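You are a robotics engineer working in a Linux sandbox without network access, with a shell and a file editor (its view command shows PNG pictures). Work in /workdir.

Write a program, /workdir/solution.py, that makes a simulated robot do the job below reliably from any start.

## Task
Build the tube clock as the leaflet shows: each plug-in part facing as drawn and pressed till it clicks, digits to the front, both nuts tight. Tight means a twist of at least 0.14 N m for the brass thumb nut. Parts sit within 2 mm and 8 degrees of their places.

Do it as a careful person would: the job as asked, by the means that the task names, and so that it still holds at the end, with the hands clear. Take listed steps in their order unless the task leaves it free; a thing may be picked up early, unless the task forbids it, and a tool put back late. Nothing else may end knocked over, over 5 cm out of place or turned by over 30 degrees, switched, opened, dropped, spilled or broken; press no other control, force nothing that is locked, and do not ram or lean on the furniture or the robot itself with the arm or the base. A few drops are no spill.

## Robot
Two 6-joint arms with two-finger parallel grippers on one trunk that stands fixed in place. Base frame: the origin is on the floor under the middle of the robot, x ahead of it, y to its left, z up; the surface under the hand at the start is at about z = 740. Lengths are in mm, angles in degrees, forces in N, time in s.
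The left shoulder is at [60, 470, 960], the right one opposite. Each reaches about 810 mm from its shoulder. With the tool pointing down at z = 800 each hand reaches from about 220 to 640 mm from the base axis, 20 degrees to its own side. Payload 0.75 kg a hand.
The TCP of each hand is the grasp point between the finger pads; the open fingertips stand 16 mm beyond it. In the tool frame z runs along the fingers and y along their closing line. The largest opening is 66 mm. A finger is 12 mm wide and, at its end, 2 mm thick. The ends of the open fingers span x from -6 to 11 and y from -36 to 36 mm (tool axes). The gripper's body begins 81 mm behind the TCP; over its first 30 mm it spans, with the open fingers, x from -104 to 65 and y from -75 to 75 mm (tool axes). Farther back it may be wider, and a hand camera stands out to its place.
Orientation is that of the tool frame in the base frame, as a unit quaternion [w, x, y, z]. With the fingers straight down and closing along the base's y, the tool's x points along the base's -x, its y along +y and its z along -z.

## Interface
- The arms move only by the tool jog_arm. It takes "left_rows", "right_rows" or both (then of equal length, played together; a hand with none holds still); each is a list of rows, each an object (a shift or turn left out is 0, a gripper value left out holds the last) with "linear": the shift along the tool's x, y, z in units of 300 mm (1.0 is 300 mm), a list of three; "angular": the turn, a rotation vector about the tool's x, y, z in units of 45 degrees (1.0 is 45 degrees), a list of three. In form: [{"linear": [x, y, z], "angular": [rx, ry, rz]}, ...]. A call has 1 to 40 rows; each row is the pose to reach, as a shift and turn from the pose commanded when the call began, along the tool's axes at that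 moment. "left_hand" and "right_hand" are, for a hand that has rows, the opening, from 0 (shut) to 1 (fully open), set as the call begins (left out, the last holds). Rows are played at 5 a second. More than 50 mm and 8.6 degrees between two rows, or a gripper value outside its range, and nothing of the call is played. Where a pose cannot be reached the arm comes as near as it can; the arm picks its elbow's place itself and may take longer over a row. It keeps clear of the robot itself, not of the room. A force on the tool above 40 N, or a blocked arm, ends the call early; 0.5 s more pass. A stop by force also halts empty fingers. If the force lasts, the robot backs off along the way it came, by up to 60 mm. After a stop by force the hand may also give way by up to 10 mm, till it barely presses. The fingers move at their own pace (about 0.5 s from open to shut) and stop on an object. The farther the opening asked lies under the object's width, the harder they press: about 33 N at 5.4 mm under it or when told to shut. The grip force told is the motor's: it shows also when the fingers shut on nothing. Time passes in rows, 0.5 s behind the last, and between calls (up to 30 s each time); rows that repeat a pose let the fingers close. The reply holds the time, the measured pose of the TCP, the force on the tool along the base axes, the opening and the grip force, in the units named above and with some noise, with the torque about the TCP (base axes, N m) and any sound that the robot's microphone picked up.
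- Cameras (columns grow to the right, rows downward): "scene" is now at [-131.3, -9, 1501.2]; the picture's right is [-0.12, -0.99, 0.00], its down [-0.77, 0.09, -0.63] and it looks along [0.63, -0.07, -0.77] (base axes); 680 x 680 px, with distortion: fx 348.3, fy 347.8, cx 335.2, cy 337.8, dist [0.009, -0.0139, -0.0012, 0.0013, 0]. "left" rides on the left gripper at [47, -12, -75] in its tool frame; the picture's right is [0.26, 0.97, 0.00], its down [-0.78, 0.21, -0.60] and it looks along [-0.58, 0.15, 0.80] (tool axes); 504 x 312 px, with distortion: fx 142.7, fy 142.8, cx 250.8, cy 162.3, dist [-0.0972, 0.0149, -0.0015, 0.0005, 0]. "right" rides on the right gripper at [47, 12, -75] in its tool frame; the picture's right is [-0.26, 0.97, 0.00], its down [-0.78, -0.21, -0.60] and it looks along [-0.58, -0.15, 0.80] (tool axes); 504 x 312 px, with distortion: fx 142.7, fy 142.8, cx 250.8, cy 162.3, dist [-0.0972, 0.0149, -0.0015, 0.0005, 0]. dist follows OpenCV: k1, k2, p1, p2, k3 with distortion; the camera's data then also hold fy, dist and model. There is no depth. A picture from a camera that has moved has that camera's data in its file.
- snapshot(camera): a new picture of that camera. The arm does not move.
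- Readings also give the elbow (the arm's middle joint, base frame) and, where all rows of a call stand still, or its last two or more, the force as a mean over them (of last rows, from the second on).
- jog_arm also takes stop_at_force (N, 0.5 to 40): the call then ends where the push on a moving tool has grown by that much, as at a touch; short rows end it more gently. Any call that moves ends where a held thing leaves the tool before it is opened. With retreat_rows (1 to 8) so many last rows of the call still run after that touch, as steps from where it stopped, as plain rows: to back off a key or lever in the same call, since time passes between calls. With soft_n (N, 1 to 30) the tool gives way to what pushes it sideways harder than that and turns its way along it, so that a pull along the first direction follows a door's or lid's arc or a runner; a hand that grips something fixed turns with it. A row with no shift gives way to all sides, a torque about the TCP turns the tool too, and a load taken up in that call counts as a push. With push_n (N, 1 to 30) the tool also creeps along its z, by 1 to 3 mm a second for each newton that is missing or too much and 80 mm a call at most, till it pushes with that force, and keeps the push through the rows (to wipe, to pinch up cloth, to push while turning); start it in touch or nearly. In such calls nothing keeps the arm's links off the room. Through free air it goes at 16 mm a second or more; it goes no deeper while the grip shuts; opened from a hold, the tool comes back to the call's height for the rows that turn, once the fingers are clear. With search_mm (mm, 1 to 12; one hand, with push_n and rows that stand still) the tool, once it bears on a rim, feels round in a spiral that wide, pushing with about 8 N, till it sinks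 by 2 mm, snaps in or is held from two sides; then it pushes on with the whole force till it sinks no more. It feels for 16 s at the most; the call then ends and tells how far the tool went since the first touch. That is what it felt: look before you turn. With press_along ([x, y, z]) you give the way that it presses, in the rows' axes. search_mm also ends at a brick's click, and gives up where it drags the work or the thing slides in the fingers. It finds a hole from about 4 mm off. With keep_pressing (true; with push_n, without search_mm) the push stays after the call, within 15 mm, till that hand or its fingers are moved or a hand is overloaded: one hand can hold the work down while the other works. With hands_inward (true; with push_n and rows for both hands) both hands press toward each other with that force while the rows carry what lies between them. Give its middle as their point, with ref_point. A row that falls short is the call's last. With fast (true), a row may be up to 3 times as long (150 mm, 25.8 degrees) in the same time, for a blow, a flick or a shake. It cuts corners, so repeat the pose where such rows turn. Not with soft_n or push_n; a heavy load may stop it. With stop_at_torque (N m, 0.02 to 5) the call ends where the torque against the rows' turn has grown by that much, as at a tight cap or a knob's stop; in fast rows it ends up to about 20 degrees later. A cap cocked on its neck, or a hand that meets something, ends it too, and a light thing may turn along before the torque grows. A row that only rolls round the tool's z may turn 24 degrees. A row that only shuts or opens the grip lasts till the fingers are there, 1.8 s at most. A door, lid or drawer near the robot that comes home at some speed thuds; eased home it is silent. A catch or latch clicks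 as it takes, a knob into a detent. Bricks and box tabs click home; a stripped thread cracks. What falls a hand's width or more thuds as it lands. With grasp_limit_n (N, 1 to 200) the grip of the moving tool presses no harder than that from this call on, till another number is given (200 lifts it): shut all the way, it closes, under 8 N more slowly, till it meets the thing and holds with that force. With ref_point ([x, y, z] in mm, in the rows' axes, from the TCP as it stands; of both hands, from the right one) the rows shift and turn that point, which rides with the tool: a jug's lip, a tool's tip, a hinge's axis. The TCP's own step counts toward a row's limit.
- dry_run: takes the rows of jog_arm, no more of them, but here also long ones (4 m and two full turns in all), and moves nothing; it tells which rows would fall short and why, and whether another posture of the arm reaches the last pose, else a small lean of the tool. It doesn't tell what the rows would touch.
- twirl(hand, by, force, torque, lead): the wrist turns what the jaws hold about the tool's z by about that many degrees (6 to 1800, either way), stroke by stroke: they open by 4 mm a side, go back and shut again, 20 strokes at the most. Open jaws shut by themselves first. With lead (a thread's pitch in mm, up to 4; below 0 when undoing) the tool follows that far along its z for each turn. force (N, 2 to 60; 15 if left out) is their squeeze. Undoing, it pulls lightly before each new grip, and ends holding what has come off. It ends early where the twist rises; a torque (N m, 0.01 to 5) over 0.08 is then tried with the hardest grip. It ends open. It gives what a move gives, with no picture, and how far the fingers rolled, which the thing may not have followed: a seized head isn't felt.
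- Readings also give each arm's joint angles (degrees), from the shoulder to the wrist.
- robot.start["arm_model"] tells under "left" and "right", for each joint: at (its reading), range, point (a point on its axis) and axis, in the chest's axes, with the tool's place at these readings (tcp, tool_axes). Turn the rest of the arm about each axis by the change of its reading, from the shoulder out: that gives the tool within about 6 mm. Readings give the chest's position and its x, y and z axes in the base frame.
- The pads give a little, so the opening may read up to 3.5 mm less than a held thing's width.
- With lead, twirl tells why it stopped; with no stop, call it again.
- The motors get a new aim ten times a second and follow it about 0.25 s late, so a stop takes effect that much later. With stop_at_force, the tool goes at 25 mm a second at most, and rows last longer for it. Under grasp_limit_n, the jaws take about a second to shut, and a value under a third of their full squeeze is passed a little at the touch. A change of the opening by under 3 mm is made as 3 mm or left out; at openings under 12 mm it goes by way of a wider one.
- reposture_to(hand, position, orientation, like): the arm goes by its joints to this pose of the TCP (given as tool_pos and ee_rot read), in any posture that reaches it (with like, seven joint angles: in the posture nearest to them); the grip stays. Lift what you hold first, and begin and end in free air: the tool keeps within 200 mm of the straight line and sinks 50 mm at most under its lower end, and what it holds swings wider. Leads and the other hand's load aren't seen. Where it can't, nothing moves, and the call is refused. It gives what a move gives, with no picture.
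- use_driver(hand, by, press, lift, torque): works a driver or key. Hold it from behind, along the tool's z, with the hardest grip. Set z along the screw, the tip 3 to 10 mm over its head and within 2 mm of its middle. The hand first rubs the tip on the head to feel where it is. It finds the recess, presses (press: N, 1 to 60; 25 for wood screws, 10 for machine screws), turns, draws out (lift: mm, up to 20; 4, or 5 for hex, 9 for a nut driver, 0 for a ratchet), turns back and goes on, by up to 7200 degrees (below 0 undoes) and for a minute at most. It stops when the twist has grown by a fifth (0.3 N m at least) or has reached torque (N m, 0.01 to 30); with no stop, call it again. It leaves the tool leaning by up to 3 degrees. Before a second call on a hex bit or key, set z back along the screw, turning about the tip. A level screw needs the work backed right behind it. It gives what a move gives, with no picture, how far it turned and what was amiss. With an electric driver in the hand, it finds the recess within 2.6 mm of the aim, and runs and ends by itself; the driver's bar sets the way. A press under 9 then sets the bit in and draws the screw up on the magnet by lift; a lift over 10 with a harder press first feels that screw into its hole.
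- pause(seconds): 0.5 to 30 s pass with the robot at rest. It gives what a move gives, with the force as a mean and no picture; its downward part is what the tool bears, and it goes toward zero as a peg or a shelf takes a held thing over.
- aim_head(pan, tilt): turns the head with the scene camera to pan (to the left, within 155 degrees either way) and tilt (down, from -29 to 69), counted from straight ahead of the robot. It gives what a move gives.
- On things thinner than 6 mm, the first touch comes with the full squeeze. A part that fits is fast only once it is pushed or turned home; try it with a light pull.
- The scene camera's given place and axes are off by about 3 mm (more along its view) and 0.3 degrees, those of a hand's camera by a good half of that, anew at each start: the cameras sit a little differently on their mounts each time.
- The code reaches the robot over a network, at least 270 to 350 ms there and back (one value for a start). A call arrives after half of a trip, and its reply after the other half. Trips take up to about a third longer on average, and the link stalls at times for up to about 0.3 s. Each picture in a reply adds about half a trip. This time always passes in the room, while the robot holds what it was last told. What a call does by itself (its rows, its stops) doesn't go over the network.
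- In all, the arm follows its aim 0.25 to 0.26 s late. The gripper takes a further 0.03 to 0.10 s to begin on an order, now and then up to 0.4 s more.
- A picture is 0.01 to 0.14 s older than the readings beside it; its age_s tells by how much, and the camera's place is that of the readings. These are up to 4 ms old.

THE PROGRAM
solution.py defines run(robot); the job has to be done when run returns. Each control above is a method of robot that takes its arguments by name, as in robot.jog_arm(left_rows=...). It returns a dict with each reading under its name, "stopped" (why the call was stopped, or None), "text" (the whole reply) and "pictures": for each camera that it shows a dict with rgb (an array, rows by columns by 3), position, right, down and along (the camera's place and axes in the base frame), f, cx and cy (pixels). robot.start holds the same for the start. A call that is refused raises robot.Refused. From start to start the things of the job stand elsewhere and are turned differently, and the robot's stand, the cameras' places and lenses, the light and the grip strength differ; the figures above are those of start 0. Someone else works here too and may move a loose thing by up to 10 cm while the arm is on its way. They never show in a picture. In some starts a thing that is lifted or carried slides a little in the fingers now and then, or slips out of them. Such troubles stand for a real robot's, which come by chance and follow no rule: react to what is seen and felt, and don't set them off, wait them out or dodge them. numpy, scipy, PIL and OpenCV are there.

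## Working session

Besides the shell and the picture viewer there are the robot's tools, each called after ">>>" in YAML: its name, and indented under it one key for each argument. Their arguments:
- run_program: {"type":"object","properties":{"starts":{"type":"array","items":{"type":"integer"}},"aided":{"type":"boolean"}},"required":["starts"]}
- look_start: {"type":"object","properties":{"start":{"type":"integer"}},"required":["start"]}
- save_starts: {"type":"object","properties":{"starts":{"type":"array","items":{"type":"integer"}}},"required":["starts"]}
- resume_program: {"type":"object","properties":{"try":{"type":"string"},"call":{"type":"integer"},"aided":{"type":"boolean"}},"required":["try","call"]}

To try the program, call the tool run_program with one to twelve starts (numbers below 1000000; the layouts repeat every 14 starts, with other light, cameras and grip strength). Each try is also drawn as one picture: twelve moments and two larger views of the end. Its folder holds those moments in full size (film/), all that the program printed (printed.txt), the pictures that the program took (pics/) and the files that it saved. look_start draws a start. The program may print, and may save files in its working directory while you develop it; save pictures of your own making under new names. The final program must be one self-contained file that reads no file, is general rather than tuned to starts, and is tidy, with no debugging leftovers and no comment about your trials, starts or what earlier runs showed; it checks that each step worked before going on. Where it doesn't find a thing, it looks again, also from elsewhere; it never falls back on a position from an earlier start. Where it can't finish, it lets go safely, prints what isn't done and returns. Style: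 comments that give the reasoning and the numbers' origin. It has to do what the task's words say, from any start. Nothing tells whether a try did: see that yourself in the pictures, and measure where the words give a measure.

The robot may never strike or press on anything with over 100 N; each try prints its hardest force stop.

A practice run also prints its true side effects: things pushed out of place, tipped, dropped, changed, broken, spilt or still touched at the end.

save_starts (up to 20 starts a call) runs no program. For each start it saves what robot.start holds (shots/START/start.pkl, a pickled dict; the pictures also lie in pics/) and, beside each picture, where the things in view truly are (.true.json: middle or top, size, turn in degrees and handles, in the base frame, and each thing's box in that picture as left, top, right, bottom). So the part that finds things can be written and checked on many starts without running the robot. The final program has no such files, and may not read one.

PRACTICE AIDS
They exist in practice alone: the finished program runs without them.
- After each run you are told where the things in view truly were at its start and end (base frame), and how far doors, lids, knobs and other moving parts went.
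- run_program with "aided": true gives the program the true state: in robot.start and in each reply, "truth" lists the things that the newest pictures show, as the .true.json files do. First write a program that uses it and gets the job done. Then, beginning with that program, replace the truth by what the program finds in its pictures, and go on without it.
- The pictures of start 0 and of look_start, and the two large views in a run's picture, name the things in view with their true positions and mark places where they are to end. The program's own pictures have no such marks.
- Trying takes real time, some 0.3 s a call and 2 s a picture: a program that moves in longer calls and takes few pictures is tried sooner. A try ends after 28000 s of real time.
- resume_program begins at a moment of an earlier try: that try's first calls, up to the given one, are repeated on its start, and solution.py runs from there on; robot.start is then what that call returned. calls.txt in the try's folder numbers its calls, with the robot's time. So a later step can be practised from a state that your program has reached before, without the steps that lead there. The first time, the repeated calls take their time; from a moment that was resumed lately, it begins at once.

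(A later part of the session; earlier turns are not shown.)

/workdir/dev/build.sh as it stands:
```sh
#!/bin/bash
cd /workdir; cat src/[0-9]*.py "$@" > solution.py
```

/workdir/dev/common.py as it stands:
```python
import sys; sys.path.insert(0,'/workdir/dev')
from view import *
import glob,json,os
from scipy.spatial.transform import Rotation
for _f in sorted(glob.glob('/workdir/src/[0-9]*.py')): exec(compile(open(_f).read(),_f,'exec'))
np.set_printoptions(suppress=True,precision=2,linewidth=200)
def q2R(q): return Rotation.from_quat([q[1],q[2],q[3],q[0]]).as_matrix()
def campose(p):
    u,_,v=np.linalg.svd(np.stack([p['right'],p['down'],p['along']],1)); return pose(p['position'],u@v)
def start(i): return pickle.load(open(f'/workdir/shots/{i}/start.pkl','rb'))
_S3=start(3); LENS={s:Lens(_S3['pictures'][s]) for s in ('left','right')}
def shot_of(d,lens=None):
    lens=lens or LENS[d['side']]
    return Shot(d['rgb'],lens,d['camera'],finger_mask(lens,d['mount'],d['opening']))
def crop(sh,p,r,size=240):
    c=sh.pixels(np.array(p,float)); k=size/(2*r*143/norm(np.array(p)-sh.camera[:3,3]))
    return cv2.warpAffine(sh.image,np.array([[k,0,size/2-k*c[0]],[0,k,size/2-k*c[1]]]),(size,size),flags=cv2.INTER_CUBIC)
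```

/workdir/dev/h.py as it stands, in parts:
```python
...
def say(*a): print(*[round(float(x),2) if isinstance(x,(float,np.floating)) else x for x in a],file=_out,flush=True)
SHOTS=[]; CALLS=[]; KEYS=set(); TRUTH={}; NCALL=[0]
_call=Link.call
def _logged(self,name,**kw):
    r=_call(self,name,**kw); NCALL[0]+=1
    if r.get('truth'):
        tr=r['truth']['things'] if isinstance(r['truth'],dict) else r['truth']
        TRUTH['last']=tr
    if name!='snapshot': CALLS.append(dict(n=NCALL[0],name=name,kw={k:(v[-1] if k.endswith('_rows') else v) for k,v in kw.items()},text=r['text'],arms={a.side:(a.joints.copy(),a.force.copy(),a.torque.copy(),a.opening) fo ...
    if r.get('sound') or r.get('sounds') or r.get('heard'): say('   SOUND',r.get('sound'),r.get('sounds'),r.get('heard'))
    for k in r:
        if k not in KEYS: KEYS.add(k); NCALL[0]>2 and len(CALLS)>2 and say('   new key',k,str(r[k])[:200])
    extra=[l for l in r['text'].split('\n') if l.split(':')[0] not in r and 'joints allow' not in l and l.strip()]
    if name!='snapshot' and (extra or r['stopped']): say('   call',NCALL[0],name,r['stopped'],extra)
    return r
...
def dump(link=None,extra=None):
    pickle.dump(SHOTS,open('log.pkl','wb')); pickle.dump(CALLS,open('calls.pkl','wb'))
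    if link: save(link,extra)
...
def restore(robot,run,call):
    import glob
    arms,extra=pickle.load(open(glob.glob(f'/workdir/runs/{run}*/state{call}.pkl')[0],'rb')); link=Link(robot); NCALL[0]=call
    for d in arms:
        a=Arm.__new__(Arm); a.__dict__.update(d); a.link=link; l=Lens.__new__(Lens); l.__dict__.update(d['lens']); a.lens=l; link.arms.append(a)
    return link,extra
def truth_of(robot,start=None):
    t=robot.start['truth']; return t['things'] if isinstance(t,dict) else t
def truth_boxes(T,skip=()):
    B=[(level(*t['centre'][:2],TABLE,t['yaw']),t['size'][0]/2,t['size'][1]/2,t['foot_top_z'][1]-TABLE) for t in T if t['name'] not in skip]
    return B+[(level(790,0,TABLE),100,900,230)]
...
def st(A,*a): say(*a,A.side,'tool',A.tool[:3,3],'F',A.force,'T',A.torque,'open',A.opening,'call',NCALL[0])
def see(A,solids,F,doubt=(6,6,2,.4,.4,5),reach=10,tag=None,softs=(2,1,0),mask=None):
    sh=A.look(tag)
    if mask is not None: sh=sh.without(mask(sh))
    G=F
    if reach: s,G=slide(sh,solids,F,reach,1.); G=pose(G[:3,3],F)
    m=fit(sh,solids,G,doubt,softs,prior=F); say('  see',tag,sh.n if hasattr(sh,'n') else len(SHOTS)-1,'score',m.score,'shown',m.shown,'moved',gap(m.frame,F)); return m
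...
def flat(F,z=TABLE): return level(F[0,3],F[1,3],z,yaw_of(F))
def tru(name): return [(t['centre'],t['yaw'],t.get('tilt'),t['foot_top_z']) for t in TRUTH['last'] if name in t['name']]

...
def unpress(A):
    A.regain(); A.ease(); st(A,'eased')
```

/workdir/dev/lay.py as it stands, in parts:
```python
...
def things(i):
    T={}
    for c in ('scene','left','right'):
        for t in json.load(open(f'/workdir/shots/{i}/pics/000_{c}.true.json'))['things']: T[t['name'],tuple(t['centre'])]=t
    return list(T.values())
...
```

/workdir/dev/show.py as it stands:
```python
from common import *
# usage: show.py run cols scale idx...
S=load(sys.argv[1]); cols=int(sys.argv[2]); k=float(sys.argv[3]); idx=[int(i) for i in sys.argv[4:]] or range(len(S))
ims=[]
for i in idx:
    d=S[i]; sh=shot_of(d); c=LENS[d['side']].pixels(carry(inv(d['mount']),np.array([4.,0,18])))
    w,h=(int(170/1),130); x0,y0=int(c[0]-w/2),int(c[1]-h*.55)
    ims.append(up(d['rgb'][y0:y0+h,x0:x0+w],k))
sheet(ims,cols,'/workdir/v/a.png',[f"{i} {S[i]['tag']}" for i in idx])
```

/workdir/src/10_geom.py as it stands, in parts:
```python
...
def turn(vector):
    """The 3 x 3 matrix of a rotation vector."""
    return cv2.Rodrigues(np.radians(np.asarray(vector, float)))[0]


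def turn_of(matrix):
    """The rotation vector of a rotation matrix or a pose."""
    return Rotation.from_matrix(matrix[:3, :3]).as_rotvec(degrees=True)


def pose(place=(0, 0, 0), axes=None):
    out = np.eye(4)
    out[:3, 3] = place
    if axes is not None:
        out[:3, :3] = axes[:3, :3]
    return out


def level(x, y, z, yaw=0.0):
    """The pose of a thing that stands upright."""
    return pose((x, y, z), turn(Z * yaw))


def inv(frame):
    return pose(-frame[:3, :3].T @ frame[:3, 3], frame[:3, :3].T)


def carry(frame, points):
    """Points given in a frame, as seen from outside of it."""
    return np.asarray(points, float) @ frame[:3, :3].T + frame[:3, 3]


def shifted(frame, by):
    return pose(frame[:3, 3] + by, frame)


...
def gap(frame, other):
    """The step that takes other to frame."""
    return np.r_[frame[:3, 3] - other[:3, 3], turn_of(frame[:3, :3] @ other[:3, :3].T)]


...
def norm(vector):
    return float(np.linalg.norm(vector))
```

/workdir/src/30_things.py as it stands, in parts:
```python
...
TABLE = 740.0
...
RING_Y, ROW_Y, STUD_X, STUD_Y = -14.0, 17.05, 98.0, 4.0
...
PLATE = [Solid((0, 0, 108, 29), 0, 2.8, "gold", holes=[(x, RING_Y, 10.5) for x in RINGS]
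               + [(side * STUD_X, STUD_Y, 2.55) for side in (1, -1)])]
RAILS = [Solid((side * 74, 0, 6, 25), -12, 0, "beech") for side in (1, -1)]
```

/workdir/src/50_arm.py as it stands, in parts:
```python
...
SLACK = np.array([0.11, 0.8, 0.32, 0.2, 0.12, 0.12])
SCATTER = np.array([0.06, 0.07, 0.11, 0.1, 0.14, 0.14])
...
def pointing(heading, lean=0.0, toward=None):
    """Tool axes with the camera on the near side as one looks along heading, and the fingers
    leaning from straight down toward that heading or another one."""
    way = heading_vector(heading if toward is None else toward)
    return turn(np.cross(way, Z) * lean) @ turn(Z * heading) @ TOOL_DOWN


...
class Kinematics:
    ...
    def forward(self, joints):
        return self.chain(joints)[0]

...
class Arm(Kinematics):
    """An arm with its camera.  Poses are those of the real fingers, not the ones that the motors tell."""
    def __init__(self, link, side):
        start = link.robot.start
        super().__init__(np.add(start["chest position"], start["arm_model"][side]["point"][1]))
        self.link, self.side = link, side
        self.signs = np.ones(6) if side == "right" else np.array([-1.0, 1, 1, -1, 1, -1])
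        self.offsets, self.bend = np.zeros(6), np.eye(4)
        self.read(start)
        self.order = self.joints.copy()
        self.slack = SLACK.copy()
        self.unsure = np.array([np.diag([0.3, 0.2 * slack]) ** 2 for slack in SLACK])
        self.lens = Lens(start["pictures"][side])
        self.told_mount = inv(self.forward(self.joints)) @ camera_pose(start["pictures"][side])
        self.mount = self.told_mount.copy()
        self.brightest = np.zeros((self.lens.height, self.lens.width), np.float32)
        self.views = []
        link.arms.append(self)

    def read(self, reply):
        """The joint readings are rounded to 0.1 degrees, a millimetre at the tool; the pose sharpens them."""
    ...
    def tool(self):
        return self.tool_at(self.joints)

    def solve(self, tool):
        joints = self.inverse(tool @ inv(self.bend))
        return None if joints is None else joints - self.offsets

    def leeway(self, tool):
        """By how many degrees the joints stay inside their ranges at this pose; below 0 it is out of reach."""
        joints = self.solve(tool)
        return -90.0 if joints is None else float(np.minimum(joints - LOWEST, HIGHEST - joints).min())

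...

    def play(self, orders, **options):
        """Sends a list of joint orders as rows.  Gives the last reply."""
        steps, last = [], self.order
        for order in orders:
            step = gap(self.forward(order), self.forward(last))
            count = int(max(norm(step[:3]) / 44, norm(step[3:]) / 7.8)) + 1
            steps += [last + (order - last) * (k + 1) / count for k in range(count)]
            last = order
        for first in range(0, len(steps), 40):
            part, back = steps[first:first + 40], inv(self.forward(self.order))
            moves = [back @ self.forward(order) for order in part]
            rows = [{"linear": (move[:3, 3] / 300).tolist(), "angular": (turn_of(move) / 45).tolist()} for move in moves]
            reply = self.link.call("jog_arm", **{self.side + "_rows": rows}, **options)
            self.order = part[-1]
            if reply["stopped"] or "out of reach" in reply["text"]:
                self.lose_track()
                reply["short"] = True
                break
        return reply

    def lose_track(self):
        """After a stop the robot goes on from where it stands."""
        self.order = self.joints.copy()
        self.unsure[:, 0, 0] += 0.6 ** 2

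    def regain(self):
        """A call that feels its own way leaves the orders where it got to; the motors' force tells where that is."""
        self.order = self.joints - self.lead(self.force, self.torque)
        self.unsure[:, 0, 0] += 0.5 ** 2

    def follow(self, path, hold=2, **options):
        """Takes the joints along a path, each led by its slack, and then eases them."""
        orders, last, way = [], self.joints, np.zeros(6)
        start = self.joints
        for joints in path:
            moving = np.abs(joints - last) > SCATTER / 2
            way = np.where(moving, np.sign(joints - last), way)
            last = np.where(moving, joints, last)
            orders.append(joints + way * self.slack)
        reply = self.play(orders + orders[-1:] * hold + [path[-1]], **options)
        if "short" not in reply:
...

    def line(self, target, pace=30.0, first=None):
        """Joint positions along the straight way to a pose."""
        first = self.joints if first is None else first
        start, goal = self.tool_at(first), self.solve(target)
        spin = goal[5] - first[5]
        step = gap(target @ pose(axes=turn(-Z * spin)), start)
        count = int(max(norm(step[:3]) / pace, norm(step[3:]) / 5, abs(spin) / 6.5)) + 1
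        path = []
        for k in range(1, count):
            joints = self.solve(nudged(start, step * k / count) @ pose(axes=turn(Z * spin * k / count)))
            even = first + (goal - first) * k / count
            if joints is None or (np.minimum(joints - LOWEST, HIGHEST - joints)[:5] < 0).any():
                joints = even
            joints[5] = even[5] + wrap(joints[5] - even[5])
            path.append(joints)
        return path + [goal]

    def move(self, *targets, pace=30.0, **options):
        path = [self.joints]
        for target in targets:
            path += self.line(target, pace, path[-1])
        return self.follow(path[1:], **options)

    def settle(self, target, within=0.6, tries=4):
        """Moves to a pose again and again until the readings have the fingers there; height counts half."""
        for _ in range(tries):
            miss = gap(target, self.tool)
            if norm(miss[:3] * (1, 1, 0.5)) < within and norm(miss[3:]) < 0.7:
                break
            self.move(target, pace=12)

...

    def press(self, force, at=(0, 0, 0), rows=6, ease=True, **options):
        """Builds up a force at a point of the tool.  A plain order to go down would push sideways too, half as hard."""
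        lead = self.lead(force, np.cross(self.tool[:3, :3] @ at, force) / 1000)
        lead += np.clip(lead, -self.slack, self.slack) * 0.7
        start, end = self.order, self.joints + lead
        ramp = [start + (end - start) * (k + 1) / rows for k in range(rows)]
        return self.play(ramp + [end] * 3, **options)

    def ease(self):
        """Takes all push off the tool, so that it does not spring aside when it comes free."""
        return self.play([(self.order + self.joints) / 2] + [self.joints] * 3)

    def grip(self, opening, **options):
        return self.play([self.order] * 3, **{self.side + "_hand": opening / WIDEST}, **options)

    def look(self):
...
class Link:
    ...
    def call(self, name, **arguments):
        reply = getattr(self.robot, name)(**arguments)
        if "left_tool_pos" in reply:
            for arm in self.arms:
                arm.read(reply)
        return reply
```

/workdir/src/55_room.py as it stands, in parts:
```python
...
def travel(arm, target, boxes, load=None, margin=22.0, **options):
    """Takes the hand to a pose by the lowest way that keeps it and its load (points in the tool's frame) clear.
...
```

>>> resume_program:
  try: "016_start3"
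  call: 117
  aided: true

```text
start 3: the program ran to its end; ended at 370 s after 73 calls; force stops 0; side effects: none; picture: runs/017_start3/film.png
truly, at the start (base frame, mm): clock base middle [342.0, 34.0, 764.0], turned -97.0 degrees; gold cover plate middle [581.0, -183.0, 753.0], turned -87.0 degrees; black sleeve middle [531.0, -321.0, 749.0], turned -61.0 degrees; black sleeve middle [402.0, -107.0, 749.0], turned -158.0 degrees; controller chip middle [601.0, -464.0, 744.0], turned -64.0 degrees; red power module middle [513.0, -164.0, 748.0], turned 82.0 degrees; blue timer module middle [401.0, -186.0, 746.0], turned -144.0 degrees; brass thumb nut middle [591.0, -337.0, 746.0], turned -116.0 degrees; brass thumb nut middle [668.0, -280.0, 746.0], turned -100.0 degrees; digit tube middle [472.0, 145.0, 778.0], turned -83.0 degrees; digit tube middle [471.0, 99.0, 778.0], turned -105.0 degrees; digit tube middle [470.0, 53.0, 778.0], turned -66.0 degrees; digit tube middle [524.0, 144.0, 778.0], turned -96.0 degrees; digit tube middle [523.0, 98.0, 778.0], turned -79.0 degrees; digit tube middle [522.0, 52.0, 778.0], turned -119.0 degrees; tube rack middle [497.0, 99.0, 748.0], turned -91.0 degrees
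truly, at the end (base frame, mm): clock base middle [314.0, -43.0, 764.0], turned -92.0 degrees; gold cover plate middle [581.0, -183.0, 753.0], turned -87.0 degrees; black sleeve middle [321.0, 54.0, 767.0], turned -27.0 degrees; black sleeve middle [314.0, -139.0, 767.0], turned -146.0 degrees; controller chip middle [601.0, -464.0, 744.0], turned -64.0 degrees; red power module middle [331.0, -41.0, 766.0], turned -91.0 degrees; blue timer module middle [401.0, -186.0, 746.0], turned -144.0 degrees; brass thumb nut middle [591.0, -337.0, 746.0], turned -116.0 degrees; brass thumb nut middle [668.0, -280.0, 746.0], turned -100.0 degrees; digit tube middle [471.0, 99.0, 778.0], turned -105.0 degrees; digit tube middle [470.0, 53.0, 778.0], turned -66.0 degrees; digit tube middle [524.0, 144.0, 778.0], turned -96.0 degrees; digit tube middle [523.0, 98.0, 778.0], turned -79.0 degrees; digit tube middle [522.0, 52.0, 778.0], turned -119.0 degrees; tube rack middle [497.0, 99.0, 748.0], turned -91.0 degrees; green solder spool middle [542.0, 340.0, 754.0], turned -75.0 degrees
```

```bash
cd /workdir; cat runs/017_start3/out.txt; cd dev; python show.py 017 6 1.3
```

```text
   new key taken 
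  see sleeve 0 score 0.95 shown 1.0 moved [ 0.12  2.   -3.38  0.3  -0.06 -0.  ]
  see sleeve 1 score 0.93 shown 1.0 moved [-0.39 -0.58  1.11 -0.25  0.   -0.  ]
down [-0.17  0.48 -0.04  0.05  0.04 -0.01] right tool [ 381.65 -147.47  763.96] F [ 0.3  0.8 -0.9] T [0.05 0.05 0.02] open 28.0 call 124
shut right tool [ 381.97 -147.2   764.04] F [1.2 2.4 0.6] T [-0.07  0.09 -0.02] open 12.8 call 125
up right tool [ 383.19 -146.64  805.99] F [2.4 2.2 0.2] T [-0.06  0.09 -0.02] open 12.8 call 126
  see sleeve held 2 score 0.95 shown 0.71 moved [ 0.82 -0.34 -0.95  0.8  -0.62 -0.01]
in hand [ 0.12  0.07  0.59  0.06 -0.78  0.06]
  over 3 base 0.73 0.47 base moved [-0.44  0.46  0.02  0.09 -0.15  0.17] rel [ 1.92  2.69 24.03  0.36  0.14 -0.26]
  over 4 base 0.66 0.46 base moved [ 0.24  0.23 -0.02 -0.12 -0.69 -0.09] rel [ 2.28  2.56  2.33 -0.95 -0.32  0.22]
  over 5 base 0.62 0.46 base moved [-0.21  0.03 -0.24  0.03  0.03  0.11] rel [0.3  4.28 3.5  0.19 0.19 0.03]
[([316.0, -143.0, 806.0], -142.0, 1, [796.0, 816.0])] [([307.0, -45.0, 764.0], -90.0, 0, [740.0, 789.0])]
down (0, 1.5) right tool [ 313.42 -136.65  812.47] F [-2.  -2.3  7.6] T [ 0.03  0.04 -0.05] open 12.8 call 136
  over 6 base 0.64 0.45 base moved [ 0.31 -0.11 -0.01 -0.04 -0.25 -0.02] rel [ 0.02  4.36 -4.46  0.25  0.47  0.16]
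[([316.0, -143.0, 798.0], -142.0, 1, [789.0, 808.0])] [([307.0, -45.0, 764.0], -90.0, 0, [740.0, 789.0])]
  over 7 base 0.59 0.45 base moved [ 0.16  0.25  0.12 -0.03 -0.31 -0.09] rel [ 3.69  1.69  0.75 -0.42 -0.3   0.1 ]
  over 8 base 0.58 0.46 base moved [-0.01 -0.03 -0.21 -0.03  0.02 -0.02] rel [ 3.17  0.42  2.23 -0.08  0.   -0.09]
[([311.0, -146.0, 805.0], -142.0, 1, [795.0, 815.0])] [([307.0, -45.0, 764.0], -90.0, 0, [740.0, 789.0])]
down (1.5, 0) right tool [ 310.76 -137.57  812.35] F [-1.8 -1.3  9. ] T [-0.13  0.1  -0.01] open 12.8 call 145
  over 9 base 0.57 0.46 base moved [-0.12  0.22  0.01  0.04 -0.01  0.03] rel [ 0.85  1.93 -4.52  0.24  0.32 -0.08]
[([313.0, -144.0, 798.0], -142.0, 1, [789.0, 808.0])] [([308.0, -45.0, 764.0], -90.0, 0, [740.0, 789.0])]
  over 10 base 0.6 0.46 base moved [ 0.06 -0.31  0.08  0.04  0.03 -0.  ] rel [ 2.14  0.97  1.15 -0.22 -0.34 -0.02]
  over 11 base 0.61 0.46 base moved [-0.04  0.18 -0.06 -0.02 -0.29  0.05] rel [0.89 3.03 3.2  0.01 0.04 0.01]
[([314.0, -144.0, 806.0], -142.0, 2, [796.0, 816.0])] [([308.0, -45.0, 764.0], -90.0, 0, [740.0, 789.0])]
down (0, 0) right tool [ 311.36 -136.64  812.22] F [ 0.3 -1.2  8.6] T [-0.09  0.05  0.01] open 12.8 call 154
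  over 12 base 0.59 0.46 base moved [ 0.41 -0.07 -0.12  0.    0.1  -0.03] rel [ 0.01  2.72 -4.45  0.42  0.24  0.04]
[([314.0, -143.0, 798.0], -142.0, 2, [789.0, 808.0])] [([308.0, -45.0, 764.0], -90.0, 0, [740.0, 789.0])]
   new key the right tool went since the first touch [1.0, 0.5, -31.1]
   new key stopped in row 3 (right hand) it sank and bears again, or is held from two sides; the commanded pose is now the measured one
   call 156 jog_arm stopped in row 3 (right hand): it sank and bears again, or is held from two sides; the commanded pose is now the measured one []
ht_mean force: [-0.98, -0.39, 5.24]
right_torque: [0.01, 0.03, 0.03]
right_opening: 12.8
right_grip_force: 29.1
right_joint angles: [54.2, 30.2, 0.0, 104.2, -4.7, 44.6, -30.1]
right_elbow: [177.9, -306.3, 1189.0]
right joints allow a turn about the tool's z of: [200.0, -140.0]
the right tool went since the first touch: [1.0, 0.5, -31.1]
chest position: [-0.2, 0.0, 960.0]
chest axes: [[1.0, 0.0, 0.0001], [0.0, 1.0, 0.0], [-0.0001, 0.0, 1.0]]
head pan, tilt: [-12.5, 55.4]
stopped in row 3 (right hand): it sank and bears again, or is held from two sides; the commanded pose is now the measured one
search right tool [ 312.61 -135.89  781.3 ] F [-1.   0.6  5.2] T [0.01 0.03 0.03] open 12.8 call 156
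eased right tool [ 312.19 -135.44  781.92] F [-1.1 -3.4 -1.4] T [ 0.05 -0.09  0.06] open 12.8 call 157
  over 13 base 0.54 0.43 base moved [ 0.82 -0.32  0.48 -0.06  0.73  0.76] rel [ -1.43   0.47 -35.13   1.49   0.71  -0.5 ]
[([315.0, -142.0, 768.0], -142.0, 2, [758.0, 778.0])] [([309.0, -45.0, 764.0], -89.0, 0, [740.0, 789.0])]
bottom right tool [ 312.59 -134.86  784.77] F [ 1.5  0.2 -0.9] T [-0.05 -0.01 -0.03] open 12.8 call 159
[([315.0, -141.0, 767.0], -142.0, 0, [758.0, 777.0])] [([309.0, -45.0, 764.0], -89.0, 0, [740.0, 789.0])]
  see sleeve 15 score 0.94 shown 1.0 moved [-0.04  1.66 -2.72  0.36 -0.07 -0.  ]
  see sleeve 16 score 0.94 shown 1.0 moved [ 0.04 -0.19  0.16 -0.01 -0.41 -0.  ]
down [ 0.01  0.8   0.2   0.01 -0.04  0.08] right tool [ 533.11 -315.09  764.2 ] F [ 0.1 -0.3 -0.4] T [-0.05  0.05 -0.03] open 29.8 call 171
shut right tool [ 533.31 -315.    764.45] F [-0.1 -0.8  0.2] T [-0.04  0.04  0.02] open 12.3 call 172
up right tool [ 534.24 -314.23  806.03] F [2.8 0.5 0.1] T [-0.07  0.09 -0.02] open 12.3 call 173
  see sleeve held 17 score 0.79 shown 0.69 moved [ 0.82 -1.32  0.8   0.63 -0.51  0.  ]
in hand [ 1.2   0.19 -0.41  0.   -0.74  0.08]
  over 18 base 0.74 0.99 base moved [ 0.05  0.79 -0.2   0.07  0.81  0.01] rel [ 4.    1.59 14.65  1.74 -1.28 -0.08]
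  over 19 base 0.73 0.98 base moved [ 0.31 -0.15  0.6  -0.14 -0.18 -0.04] rel [ 4.87  3.41  1.79 -0.17  0.11 -0.15]
  over 20 base 0.74 0.98 base moved [-0.09  0.02  0.19 -0.16  0.06  0.01] rel [4.03 1.09 1.9  0.09 0.09 0.05]
[([312.0, 50.0, 803.0], -27.0, 1, [793.0, 813.0]), ([315.0, -141.0, 767.0], -142.0, 0, [758.0, 777.0])] [([309.0, -45.0, 764.0], -89.0, 0, [740.0, 789.0])]
saved at call 182
   call 183 jog_arm stopped in row 3 (right hand): it sank and bears again, or is held from two sides; the commanded pose is now the measured one []
 force: [-0.09, 0.22, 6.17]
right_torque: [0.0, 0.03, -0.01]
right_opening: 12.2
right_grip_force: 29.0
right_joint angles: [64.7, 61.8, 0.0, 41.6, -2.3, 77.2, -22.3]
right_elbow: [184.9, -206.1, 1048.9]
right joints allow a turn about the tool's z of: [190.0, -150.0]
the right tool went since the first touch: [2.8, -5.6, -31.3]
chest position: [-0.2, -0.1, 960.0]
chest axes: [[1.0, 0.0, 0.0001], [0.0, 1.0, 0.0001], [-0.0001, -0.0001, 1.0]]
head pan, tilt: [-12.5, 55.4]
stopped in row 3 (right hand): it sank and bears again, or is held from two sides; the commanded pose is now the measured one
search right tool [314.99  54.61 781.66] F [2.6 3.8 5.4] T [ 0.    0.03 -0.01] open 12.2 call 183
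eased right tool [317.91  57.21 784.09] F [ 2.7  7.4 -1.6] T [-0.11  0.08 -0.02] open 12.2 call 184
  over 21 base -0.02 0.93 base moved [-1.77 -0.88  2.02 -0.4  -2.15 -2.08] rel [  2.4    7.46 -33.68  -1.39   1.88   2.14]
[([320.0, 50.0, 770.0], -25.0, 1, [760.0, 779.0]), ([314.0, -144.0, 767.0], -145.0, 0, [758.0, 777.0])] [([313.0, -47.0, 764.0], -92.0, 0, [740.0, 789.0])]
bottom right tool [319.13  61.85 792.56] F [ 1.2  1.2 -0.8] T [-0.09 -0.02  0.  ] open 12.2 call 186
[([321.0, 54.0, 767.0], -27.0, 0, [758.0, 777.0]), ([314.0, -139.0, 767.0], -146.0, 0, [758.0, 777.0])] [([314.0, -43.0, 764.0], -92.0, 0, [740.0, 789.0])]
saved at call 190
```

```bash
cd /workdir; python - <<'EOF'
s=open('src/50_arm.py').read()
a=s.index("    def play(self"); b=s.index("    def line(self")
s=s[:a]+'''    def play(self, orders, **options):
        """Sends a list of joint orders as rows.  Gives the last reply."""
        steps, last = [], self.order
        for order in orders:
            step = gap(self.forward(order), self.forward(last))
            count = int(max(norm(step[:3]) / 44, norm(step[3:]) / 7.8)) + 1
            steps += [last + (order - last) * (k + 1) / count for k in range(count)]
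            last = order
        for first in range(0, len(steps), 40):
            part, back = steps[first:first + 40], inv(self.forward(self.order))
            moves = [back @ self.forward(order) for order in part]
            rows = [{"linear": (move[:3, 3] / 300).tolist(), "angular": (turn_of(move) / 45).tolist()} for move in moves]
            reply = self.link.call("jog_arm", **{self.side + "_rows": rows}, **options)
            self.order = part[-1]
            if reply["stopped"] or "out of reach" in reply["text"]:
                self.order = self.joints.copy()
                reply["short"] = True
                break
        return reply

    def follow(self, path, hold=2, free=True, **options):
        """Takes the joints along a path, each led by its slack, and then eases them.

        Only a move through free air tells anything about sag and slack.
        """
        orders, last, way = [], self.joints, np.zeros(6)
        start = self.joints
        for joints in path:
            moving = np.abs(joints - last) > SCATTER / 2
            way = np.where(moving, np.sign(joints - last), way)
            last = np.where(moving, joints, last)
            orders.append(joints + self.sag + way * self.slack)
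        reply = self.play(orders + orders[-1:] * hold + [path[-1] + self.sag], **options)
        if free and "short" not in reply:
            self.learn(path[-1] - self.joints, way, np.abs(path[-1] - start).max())
        return reply

    def learn(self, short, way, travel):
        """A Kalman step for each joint's sag and slack, from how far it fell short."""
        for k in range(6):
            self.unsure[k] += np.diag([0.015 + 0.01 * min(travel, 30), 0.001 * min(travel, 30)]) ** 2
            if way[k]:
                effect = np.array([1.0, way[k]])
                gain = self.unsure[k] @ effect / (effect @ self.unsure[k] @ effect + SCATTER[k] ** 2)
                self.sag[k] += gain[0] * short[k]
                self.slack[k] = np.clip(self.slack[k] + gain[1] * short[k], SLACK[k] / 2, SLACK[k] * 2)
                self.unsure[k] -= np.outer(gain, effect @ self.unsure[k])

'''+s[b:]
s=s.replace("self.slack = SLACK.copy()","self.sag, self.slack = np.zeros(6), SLACK.copy()")
s=s.replace("start, end = self.order, self.joints + lead","start, end = self.order, self.joints + self.sag + lead")
s=s.replace("return self.play([(self.order + self.joints) / 2] + [self.joints] * 3)","rest = self.joints + self.sag\n        return self.play([(self.order + rest) / 2] + [rest] * 3)")
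s=s.replace("rows=6, ease=True,","rows=6,")
open('src/50_arm.py','w').write(s)
s=open('dev/h.py').read()
s=s.replace("""    return link,extra
""","""    for a in link.arms:
        if not hasattr(a,'sag'):
            a.sag=np.zeros(6); a.slack=SLACK.copy(); a.unsure=np.array([np.diag([0.3, 0.2 * slack]) ** 2 for slack in SLACK]); a.stale=True
    return link,extra
def resync(A):
    for k in range(4):
        r=A.play([A.order+A.solve(shifted(A.tool,Z*12*(1 if k%2==0 else -1)))-A.joints]*2,stop_at_force=.5); say('resync',r['stopped'])
        if r['stopped']: break
_learn=Arm.learn
def _learn2(self,short,way,travel):
    MOVES.append((self.side,NCALL[0],self.joints.copy(),short.copy(),way.copy(),travel,self.sag.copy(),self.slack.copy(),self.opening)); _learn(self,short,way,travel)
Arm.learn=_learn2
""")
s=s.replace("CALLS=[];","CALLS=[]; MOVES=[];").replace("pickle.dump(CALLS,open('calls.pkl','wb'))","pickle.dump(CALLS,open('calls.pkl','wb')); pickle.dump(MOVES,open('moves.pkl','wb'))")
s=s.replace("    A.regain(); A.ease()","    A.ease()")
s=s.replace("if k not in KEYS: KEYS.add(k); NCALL[0]>2 and len(CALLS)>2 and say('   new key',k,str(r[k])[:200])","if k not in KEYS: KEYS.add(k); len(CALLS)>2 and k[:5] not in('taken','stopp','left_','right') and say('   new key',k,str(r[k])[:200])")
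open('dev/h.py','w').write(s)
EOF
cat > dev/pl.py <<'EOF'
from lay import *
class A(Arm):
    def __init__(s,y): s.shoulder=np.array([60,y,960.]); s.offsets=np.zeros(6); s.bend=np.eye(4)
arms=[A(-470),A(470)]
def tip_pose(point,axes,back=3.): return pose(np.asarray(point,float)+Z*back*-axes[2,2]-axes@np.array([4.2,0,17-back]),axes)
for i in range(14):
    t=[t for t in things(i) if 'plate' in t['name']][0]; F=level(*t['centre'][:2],752,t['yaw']); out=[]
    for a in arms:
        for name,p,h in (('web',(0,-14,-3),90),('width',(0,0,-3),0),('web30',(30.5,-14,-3),90),('web-30',(-30.5,-14,-3),90)):
            ok=[l for l in sorted(range(-60,61,2),key=abs) for hh in (h,h+180) if a.leeway(F@tip_pose(p,pointing(hh,l,h)))>1]
            out.append(f"{name}:{ok[0] if ok else None}")
        out.append('|')
    print(i,t['centre'],t['yaw'],[round(norm((carry(F,(0,-14,0))-a.shoulder)[:2])) for a in arms],*out)
EOF
cd dev; python pl.py
```

```text
0 [605.0, -13.0, 753.0] -89.0 [700, 718] web:None width:None web30:40 web-30:None | web:None width:None web30:None web-30:None |
1 [624.0, 43.0, 753.0] -94.0 [753, 696] web:None width:None web30:None web-30:None | web:48 width:None web30:None web-30:32 |
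2 [632.0, 31.0, 753.0] -77.0 [748, 712] web:None width:None web30:None web-30:None | web:None width:None web30:None web-30:None |
3 [581.0, -183.0, 753.0] -87.0 [582, 827] web:0 width:0 web30:0 web-30:0 | web:None width:None web30:None web-30:None |
4 [585.0, -96.0, 753.0] -102.0 [635, 761] web:18 width:-20 web30:8 web-30:40 | web:None width:None web30:None web-30:None |
5 [590.0, -56.0, 753.0] -125.0 [669, 733] web:None width:-24 web30:None web-30:None | web:None width:None web30:None web-30:48 |
6 [632.0, 96.0, 753.0] -96.0 [796, 671] web:None width:None web30:None web-30:None | web:26 width:None web30:34 web-30:20 |
7 [659.0, 88.0, 753.0] -99.0 [810, 698] web:None width:None web30:None web-30:None | web:38 width:None web30:50 web-30:30 |
8 [645.0, 97.0, 753.0] -86.0 [804, 683] web:None width:None web30:None web-30:None | web:40 width:None web30:None web-30:26 |
9 [591.0, 47.0, 753.0] -91.0 [731, 668] web:None width:None web30:None web-30:None | web:30 width:None web30:None web-30:20 |
10 [633.0, 127.0, 753.0] -92.0 [818, 656] web:None width:None web30:None web-30:None | web:20 width:None web30:28 web-30:14 |
11 [617.0, 42.0, 753.0] -87.0 [746, 692] web:None width:None web30:None web-30:None | web:None width:None web30:None web-30:34 |
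12 [553.0, -34.0, 753.0] -68.0 [645, 700] web:16 width:None web30:12 web-30:20 | web:None width:40 web30:None web-30:None |
13 [585.0, 39.0, 753.0] -69.0 [718, 672] web:None width:None web30:40 web-30:None | web:None width:30 web30:None web-30:None |
```

```bash
cd /workdir/dev; python lay.py >/dev/null; python - <<'EOF'
from PIL import Image
im=Image.open('/workdir/v/a.png'); print(im.size)
EOF
```

```text
(1680, 1040)
```

View /workdir/v/a.png

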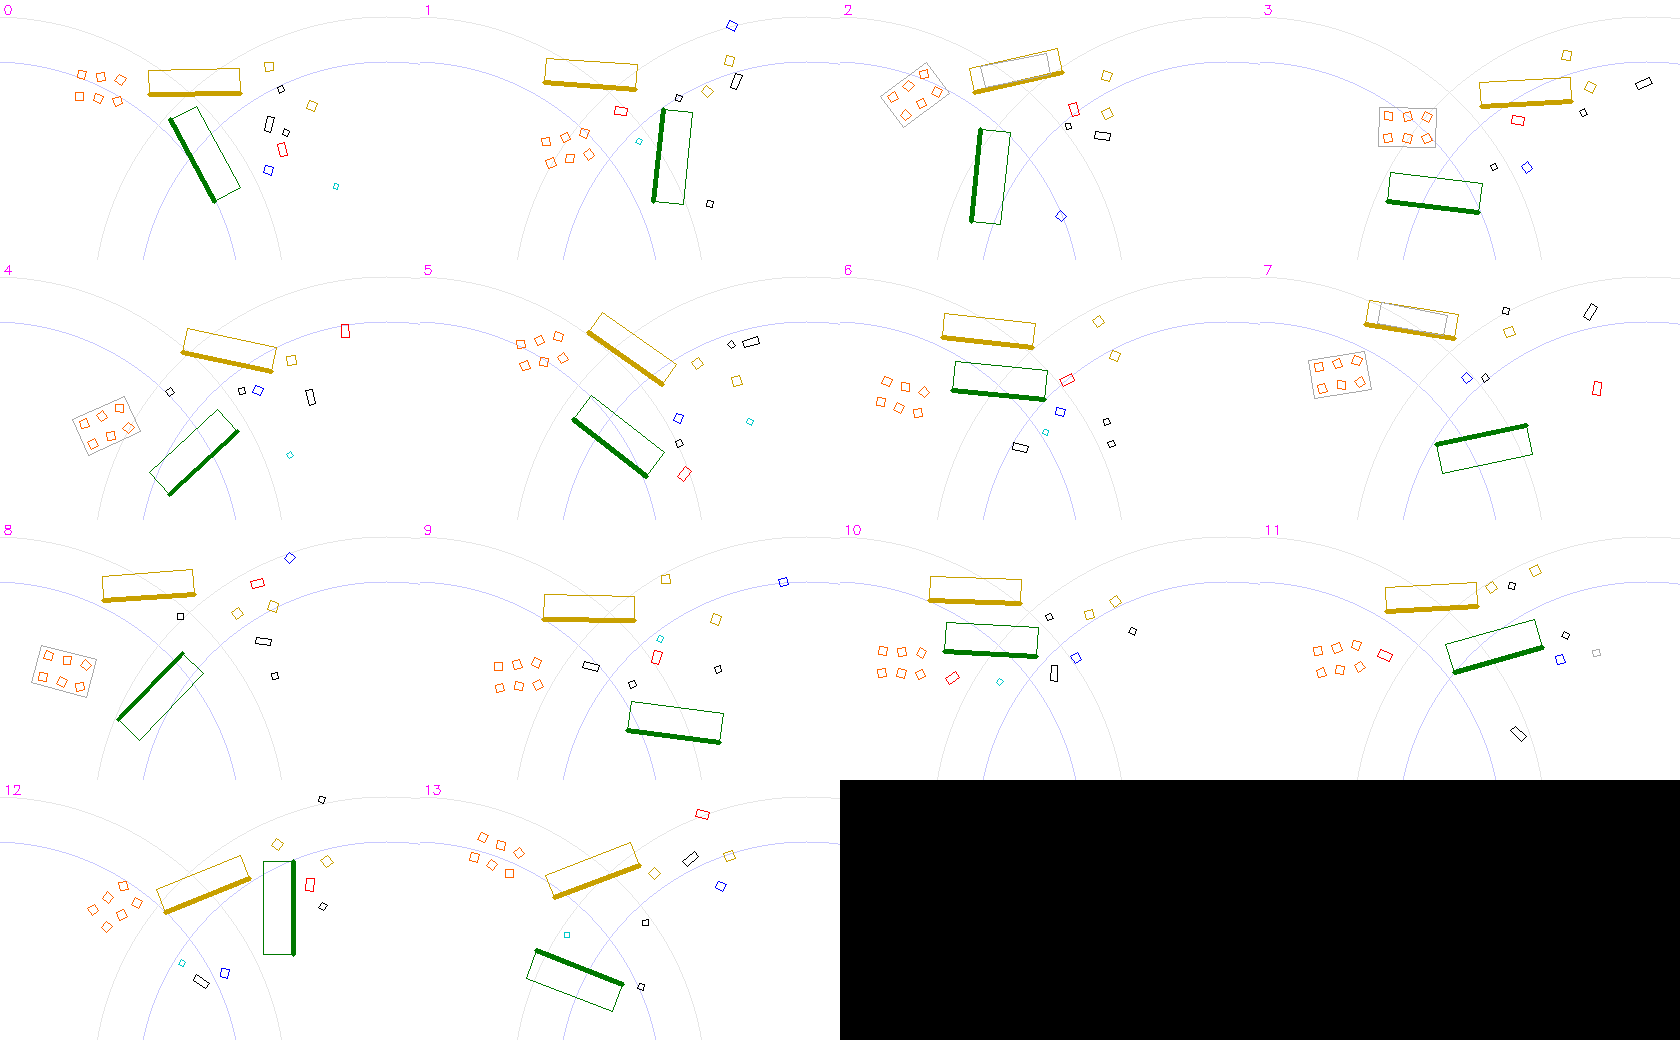

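```bash
cd /workdir/dev; cat > pl2.py <<'EOF'
from lay import *
class A(Arm):
    def __init__(s,y): s.shoulder=np.array([60,y,960.]); s.offsets=np.zeros(6); s.bend=np.eye(4)
arms=[A(-470),A(470)]
def tip_pose(point,axes,back=3.): return pose(np.asarray(point,float)+Z*back*-axes[2,2]-axes@np.array([4.2,0,17-back]),axes)
def best(F,p,h,rolls):
    for rho in rolls:
        for l in sorted(range(-46,47,2),key=abs):
            for a in arms:
                for s in (1,-1):
                    for hh in (h,h+180):
                        ax=pointing(hh,l,hh)@turn(X*rho*s)
                        if a.leeway(F@tip_pose(p,ax))>1: return (abs(l),rho)
for i in range(14):
    t=[t for t in things(i) if 'plate' in t['name']][0]; F=level(*t['centre'][:2],752,t['yaw']); out=[]
    for name,x,y,h,rolls in (('web',0,-14,90,[0]),('web',0,-14,90,[12]),('web30',30.5,-14,90,[0]),('web30',30.5,-14,90,[12]),('web61',61,-14,90,[0]),('web61',61,-14,90,[10]),('w0',0,0,0,[8]),('w50',50,0,0,[8]),('w95',95,0,0,[0]),('w95',95,0,0,[8])):
        r=[b for b in (best(F,(s*x,y,-3),h,rolls) for s in (1,-1)) if b]
        out.append(f"{name}/{rolls[0]}:{min(r)[0] if r else '--':>2}")
    print(f'{i:2}',*out)
EOF
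export OMP_NUM_THREADS=1 OPENBLAS_NUM_THREADS=1; python pl2.py
```

```text
 0 web/0:-- web/12:34 web30/0:40 web30/12:24 web61/0:26 web61/10:16 w0/8:-- w50/8:-- w95/0:-- w95/8:22
 1 web/0:-- web/12:30 web30/0:32 web30/12:22 web61/0:24 web61/10:18 w0/8:-- w50/8:-- w95/0:-- w95/8:--
 2 web/0:-- web/12:-- web30/0:-- web30/12:34 web61/0:-- web61/10:20 w0/8:-- w50/8:30 w95/0:26 w95/8:14
 3 web/0: 0 web/12: 0 web30/0: 0 web30/12: 0 web61/0: 0 web61/10: 0 w0/8: 0 w50/8: 0 w95/0: 0 w95/8: 0
 4 web/0:18 web/12: 4 web30/0: 8 web30/12: 0 web61/0: 0 web61/10: 0 w0/8:12 w50/8: 0 w95/0: 0 w95/8: 0
 5 web/0:-- web/12:-- web30/0:-- web30/12: 4 web61/0:26 web61/10: 0 w0/8:22 w50/8: 6 w95/0: 0 w95/8: 0
 6 web/0:26 web/12:18 web30/0:20 web30/12:14 web61/0:16 web61/10:12 w0/8:-- w50/8:-- w95/0:-- w95/8:--
 7 web/0:38 web/12:30 web30/0:30 web30/12:24 web61/0:26 web61/10:22 w0/8:-- w50/8:-- w95/0:-- w95/8:--
 8 web/0:40 web/12:24 web30/0:26 web30/12:16 web61/0:18 web61/10:12 w0/8:-- w50/8:30 w95/0:-- w95/8:14
 9 web/0:30 web/12:18 web30/0:20 web30/12:10 web61/0:12 web61/10: 6 w0/8:42 w50/8:16 w95/0:20 w95/8: 4
10 web/0:20 web/12:14 web30/0:14 web30/12: 8 web61/0:10 web61/10: 6 w0/8:-- w50/8:18 w95/0:-- w95/8: 4
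11 web/0:-- web/12:30 web30/0:34 web30/12:20 web61/0:22 web61/10:14 w0/8:-- w50/8:30 w95/0:38 w95/8:14
12 web/0:16 web/12:12 web30/0:12 web30/12:10 web61/0:10 web61/10:10 w0/8:34 w50/8:16 w95/0: 8 w95/8: 4
13 web/0:-- web/12:34 web30/0:40 web30/12: 8 web61/0:16 web61/10: 0 w0/8:24 w50/8: 8 w95/0: 2 w95/8: 0
```

```bash
cd /workdir; cat >> dev/h.py <<'EOF'
def web_grip(x,heading,pitch,roll,depth):
    ax=pointing(heading,pitch,90)@turn(X*roll)
    out=np.array([(-2-.36*30,0,-13),(-2,0,17),(10,0,17),(10+.2*30,0,-13)])@ax.T
    out[:,2]-=out[:,2].min()+depth; dz=out[0,2]-(np.array([-2-.36*30,0,-13])@ax.T)[2]
    pts=np.vstack([np.linspace(a,b,100) for a,b in zip(out[:-1],out[1:])]); pts=pts[pts[:,2]<3]
    c=(pts[:,1].min()+pts[:,1].max())/2; say('section',np.ptp(pts[:,1]))
    return pose((x-(np.array([4,0,14])@ax.T)[0],RING_Y-c,dz),ax)
EOF
cat > dev/e11.py <<'EOF'
def run(robot):
    link,(T,B)=restore(robot,'017',190); L,R=link.arms; B=level(314,-43,TABLE,-92)
    resync(R)
    boxes=truth_boxes(T,('clock base',))+[(B,110,35,53)]
    F=level(581,-183,752,-87); first=True
    for name,G,op in [('web',web_grip(0,90,0,0,4),23),('web30p25',web_grip(30.5,90,25,0,4),32),('web30p30r12',web_grip(30.5,90,30,-12,5),32),('web61p20',web_grip(61,90,20,0,3),23),('w95',tip_pose((92,0,-4),pointing(180)),66)]:
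        say('==',name,R.leeway(F@G),R.solve(F@G)); R.grip(op)
        back=pose((0,0,-1))
        if first: travel(R,shifted(F@G,Z*45),boxes); first=False
        else: R.move(shifted(F@G,Z*45),pace=15)
        m=see(R,PLATE+RAILS,F,(4,4,1,.4,.4,3),0,name); F=flat(m.frame,752)
        R.move(F@G@pose((0,0,-16)),pace=8); R.settle(F@G@pose((0,0,-14)),.7); m=see(R,PLATE+RAILS,F,(2,2,1,.4,.4,2),0,name,(1,0)); F=flat(m.frame,752)
        R.move(F@G,pace=3,free=False); st(R,'down',gap(R.tool,F@G)); R.look('down'); say(tru('plate'))
        R.grip(0); st(R,'shut'); R.look('shut'); say(tru('plate')); P=R.tool
        R.move(shifted(P,Z*25),pace=6); link.call('pause',seconds=3); st(R,'up'); R.look('up'); say(tru('plate'))
        link.call('pause',seconds=8); R.look('up'); say(tru('plate'))
        R.move(shifted(P,Z*5),pace=4); R.move(shifted(P,-Z*1),pace=3,free=False); R.ease(); R.grip(op); R.move(R.tool@pose((0,0,-45)),pace=6); R.look('back'); t=tru('plate'); say(t,tru('rest'))
        F=level(*t[0][0][:2],752,t[0][1])
    dump(link,(T,B))
EOF
dev/build.sh /workdir/dev/h.py /workdir/dev/e11.py
```

```text
(no output)
```

>>> resume_program:
  try: "017_start3"
  call: 190
  aided: true

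```text
start 3: the program ran to its end; ended at 602 s after 116 calls; force stops 0; side effects: none; picture: runs/018_start3/film.png
truly, at the start (base frame, mm): clock base middle [342.0, 34.0, 764.0], turned -97.0 degrees; gold cover plate middle [581.0, -183.0, 753.0], turned -87.0 degrees; black sleeve middle [531.0, -321.0, 749.0], turned -61.0 degrees; black sleeve middle [402.0, -107.0, 749.0], turned -158.0 degrees; controller chip middle [601.0, -464.0, 744.0], turned -64.0 degrees; red power module middle [513.0, -164.0, 748.0], turned 82.0 degrees; blue timer module middle [401.0, -186.0, 746.0], turned -144.0 degrees; brass thumb nut middle [591.0, -337.0, 746.0], turned -116.0 degrees; brass thumb nut middle [668.0, -280.0, 746.0], turned -100.0 degrees; digit tube middle [472.0, 145.0, 778.0], turned -83.0 degrees; digit tube middle [471.0, 99.0, 778.0], turned -105.0 degrees; digit tube middle [470.0, 53.0, 778.0], turned -66.0 degrees; digit tube middle [524.0, 144.0, 778.0], turned -96.0 degrees; digit tube middle [523.0, 98.0, 778.0], turned -79.0 degrees; digit tube middle [522.0, 52.0, 778.0], turned -119.0 degrees; tube rack middle [497.0, 99.0, 748.0], turned -91.0 degrees
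truly, at the end (base frame, mm): clock base middle [313.0, -43.0, 764.0], turned -91.0 degrees; gold cover plate middle [587.0, -176.0, 753.0], turned -80.0 degrees; black sleeve middle [319.0, 54.0, 767.0], turned -27.0 degrees; black sleeve middle [315.0, -140.0, 767.0], turned -146.0 degrees; controller chip middle [601.0, -464.0, 744.0], turned -64.0 degrees; red power module middle [330.0, -42.0, 766.0], turned -90.0 degrees; blue timer module middle [401.0, -186.0, 746.0], turned -144.0 degrees; round buzzer middle [660.0, -221.0, 746.0], turned 159.0 degrees; brass thumb nut middle [591.0, -337.0, 746.0], turned -116.0 degrees; brass thumb nut middle [668.0, -280.0, 746.0], turned -100.0 degrees; digit tube middle [472.0, 145.0, 778.0], turned -83.0 degrees; digit tube middle [471.0, 99.0, 778.0], turned -105.0 degrees; digit tube middle [470.0, 53.0, 778.0], turned -66.0 degrees; digit tube middle [524.0, 144.0, 778.0], turned -96.0 degrees; digit tube middle [523.0, 98.0, 778.0], turned -79.0 degrees; digit tube middle [522.0, 52.0, 778.0], turned -119.0 degrees
truly, parts that move: brown shipping carton right bottom flap turns from 90 (shut) to 0 (open) degrees: -0 at the start, -0 to -0 on the way, -0 at the end
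```

```bash
cd /workdir; cat runs/018_start3/out.txt; cd dev; python show.py 018 7 1.2
```

```text
   call 191 jog_arm stopped in row 1 (right hand): the force on the tool changed by as much as was asked; the commanded pose now lies on the row's line, as far along as the tool got []
resync stopped in row 1 (right hand): the force on the tool changed by as much as was asked; the commanded pose now lies on the row's line, as far along as the tool got
section 15.9
section 16.0
section 17.42
section 14.81
== web 4.44 [29.91 63.56 41.31 -1.82 75.42 31.13]
  see web 0 score 0.7 shown 0.74 moved [-0.02  1.43 -1.72 -0.25  4.46  0.04]
  see web 1 score 0.69 shown 0.6 moved [-0.23  0.06 -0.75 -0.02  1.68  0.  ]
down [ 0.51  0.76  1.42  0.   -0.02  0.05] right tool [ 570.72 -181.31  766.42] F [-0.7  0.7  0.3] T [-0.08  0.05  0.  ] open 23.2 call 202
[([581.0, -183.0, 753.0], -87.0, 0, [752.0, 755.0])]
shut right tool [ 570.74 -181.16  766.78] F [-5.9 -2.6  0.6] T [ 0.05 -0.11 -0.01] open 3.8 call 204
[([580.0, -182.0, 755.0], -87.0, 0, [753.0, 756.0])]
up right tool [ 568.93 -182.29  786.21] F [ 2.8  1.9 -2.5] T [-0.01  0.   -0.05] open 3.8 call 207
[([579.0, -183.0, 774.0], -87.0, 1, [772.0, 776.0])]
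[([579.0, -183.0, 776.0], -87.0, 0, [774.0, 778.0])]
[([580.0, -182.0, 753.0], -87.0, 0, [752.0, 755.0])] [([581.0, -183.0, 746.0], -89.0, 0, [740.0, 752.0])]
== web30p25 22.67 [ 31.44  45.33  82.   -23.77  32.46  49.31]
  see web30p25 7 score 0.76 shown 0.99 moved [-0.36  0.7  -0.85 -0.01  0.36  0.06]
  see web30p25 8 score 0.75 shown 0.76 moved [-0.08 -0.02 -0.43 -0.08  0.13 -0.1 ]
down [ 1.94  2.31  1.05  0.31 -0.34  0.13] right tool [ 568.1  -210.25  768.68] F [-0.4 -0.5 -1. ] T [ 0.07 -0.1   0.06] open 31.8 call 224
[([580.0, -182.0, 753.0], -87.0, 0, [752.0, 755.0])]
shut right tool [ 567.99 -210.25  768.85] F [ 0.1 -0.5 -0.1] T [ 0.06 -0.12  0.04] open 12.8 call 226
[([580.0, -180.0, 754.0], -87.0, 0, [752.0, 755.0])]
up right tool [ 566.83 -210.15  790.53] F [ 0.2  0.7 -1.2] T [-0.02  0.09 -0.02] open 12.8 call 229
[([579.0, -180.0, 775.0], -87.0, 0, [774.0, 777.0])]
[([580.0, -180.0, 777.0], -87.0, 0, [775.0, 779.0])]
[([581.0, -180.0, 753.0], -87.0, 0, [752.0, 755.0])] [([581.0, -183.0, 746.0], -89.0, 0, [740.0, 752.0])]
== web30p30r12 8.62 [27.53 42.68 90.89 -3.91 14.62 27.41]
  see web30p30r12 14 score 0.71 shown 1.0 moved [-0.41  1.2  -1.09 -0.08  0.47 -0.19]
  see web30p30r12 15 score 0.74 shown 0.76 moved [ 0.24  0.09 -1.09 -0.05  0.34 -0.07]
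down [ 0.33  1.92  1.13  0.04 -0.04  0.33] right tool [ 567.43 -210.9   767.53] F [ 0.8 -0.1 -0.5] T [ 0.03 -0.09  0.07] open 31.8 call 248
[([582.0, -180.0, 753.0], -87.0, 0, [752.0, 755.0])]
shut right tool [ 567.72 -211.15  767.8 ] F [2.  0.8 0.6] T [ 0.02  0.06 -0.03] open 12.8 call 250
[([579.0, -177.0, 754.0], -81.0, 0, [752.0, 755.0])]
up right tool [ 566.48 -211.53  790.39] F [-0.6 -0.9 -1.8] T [ 0.02 -0.08 -0.01] open 12.8 call 253
[([578.0, -178.0, 776.0], -81.0, 0, [774.0, 778.0])]
[([579.0, -177.0, 778.0], -81.0, 0, [776.0, 779.0])]
[([581.0, -176.0, 753.0], -81.0, 0, [752.0, 755.0])] [([580.0, -183.0, 746.0], -87.0, 0, [740.0, 752.0])]
== web61p20 22.25 [ 26.76  45.75  79.35 -11.8   36.42  29.13]
  see web61p20 21 score 0.69 shown 0.99 moved [-0.83  0.82 -0.88 -0.03  0.58  0.13]
  see web61p20 22 score 0.71 shown 0.8 moved [-0.2   0.21 -0.76 -0.12  0.76 -0.07]
down [ 1.23  1.01  1.74  0.15 -0.22  0.03] right tool [ 576.7  -236.45  770.14] F [-1.1  0.  -1. ] T [ 0.05 -0.09  0.02] open 22.8 call 271
[([581.0, -176.0, 753.0], -81.0, 0, [752.0, 755.0])]
shut right tool [ 577.03 -236.77  770.32] F [ 1.4  0.7 -0.6] T [-0.02  0.08 -0.05] open 3.8 call 273
[([581.0, -176.0, 754.0], -81.0, 0, [752.0, 755.0])]
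up right tool [ 577.39 -237.49  793.49] F [ 3.2  1.4 -2.5] T [-0.1   0.08  0.01] open 3.8 call 276
[([582.0, -177.0, 775.0], -81.0, 2, [769.0, 780.0])]
[([581.0, -177.0, 775.0], -81.0, 3, [768.0, 781.0])]
[([583.0, -176.0, 753.0], -81.0, 0, [752.0, 755.0])] [([580.0, -183.0, 746.0], -87.0, 0, [740.0, 752.0])]
== w95 7.2 [ 21.55  60.8   46.88  -1.96  72.41 -73.19]
  see w95 28 score 0.62 shown 1.0 moved [-0.14  1.17 -0.56  0.04 -0.81 -0.17]
  see w95 29 score 0.62 shown 1.0 moved [ 0.01 -0.03 -0.14 -0.05 -0.15 -0.  ]
down [ 0.92  1.29  3.17  0.01 -0.13 -0.02] right tool [ 597.26 -260.34  768.17] F [-6.4 -1.8  0.6] T [-0.01 -0.1   0.02] open 65.9 call 292
[([583.0, -176.0, 753.0], -81.0, 0, [752.0, 755.0])]
shut right tool [ 598.01 -260.13  768.6 ] F [4.3 2.  3.9] T [-0.05  0.28  0.01] open 57.5 call 294
[([585.0, -175.0, 754.0], -80.0, 0, [752.0, 755.0])]
up right tool [ 599.94 -261.55  791.89] F [-2.8 -2.3 -1.5] T [-0.02 -0.12  0.01] open 57.5 call 297
[([587.0, -176.0, 777.0], -80.0, 0, [775.0, 779.0])]
[([588.0, -176.0, 778.0], -80.0, 0, [776.0, 780.0])]
[([587.0, -176.0, 753.0], -80.0, 0, [752.0, 755.0])] [([580.0, -183.0, 746.0], -87.0, 0, [740.0, 752.0])]
saved at call 306
```

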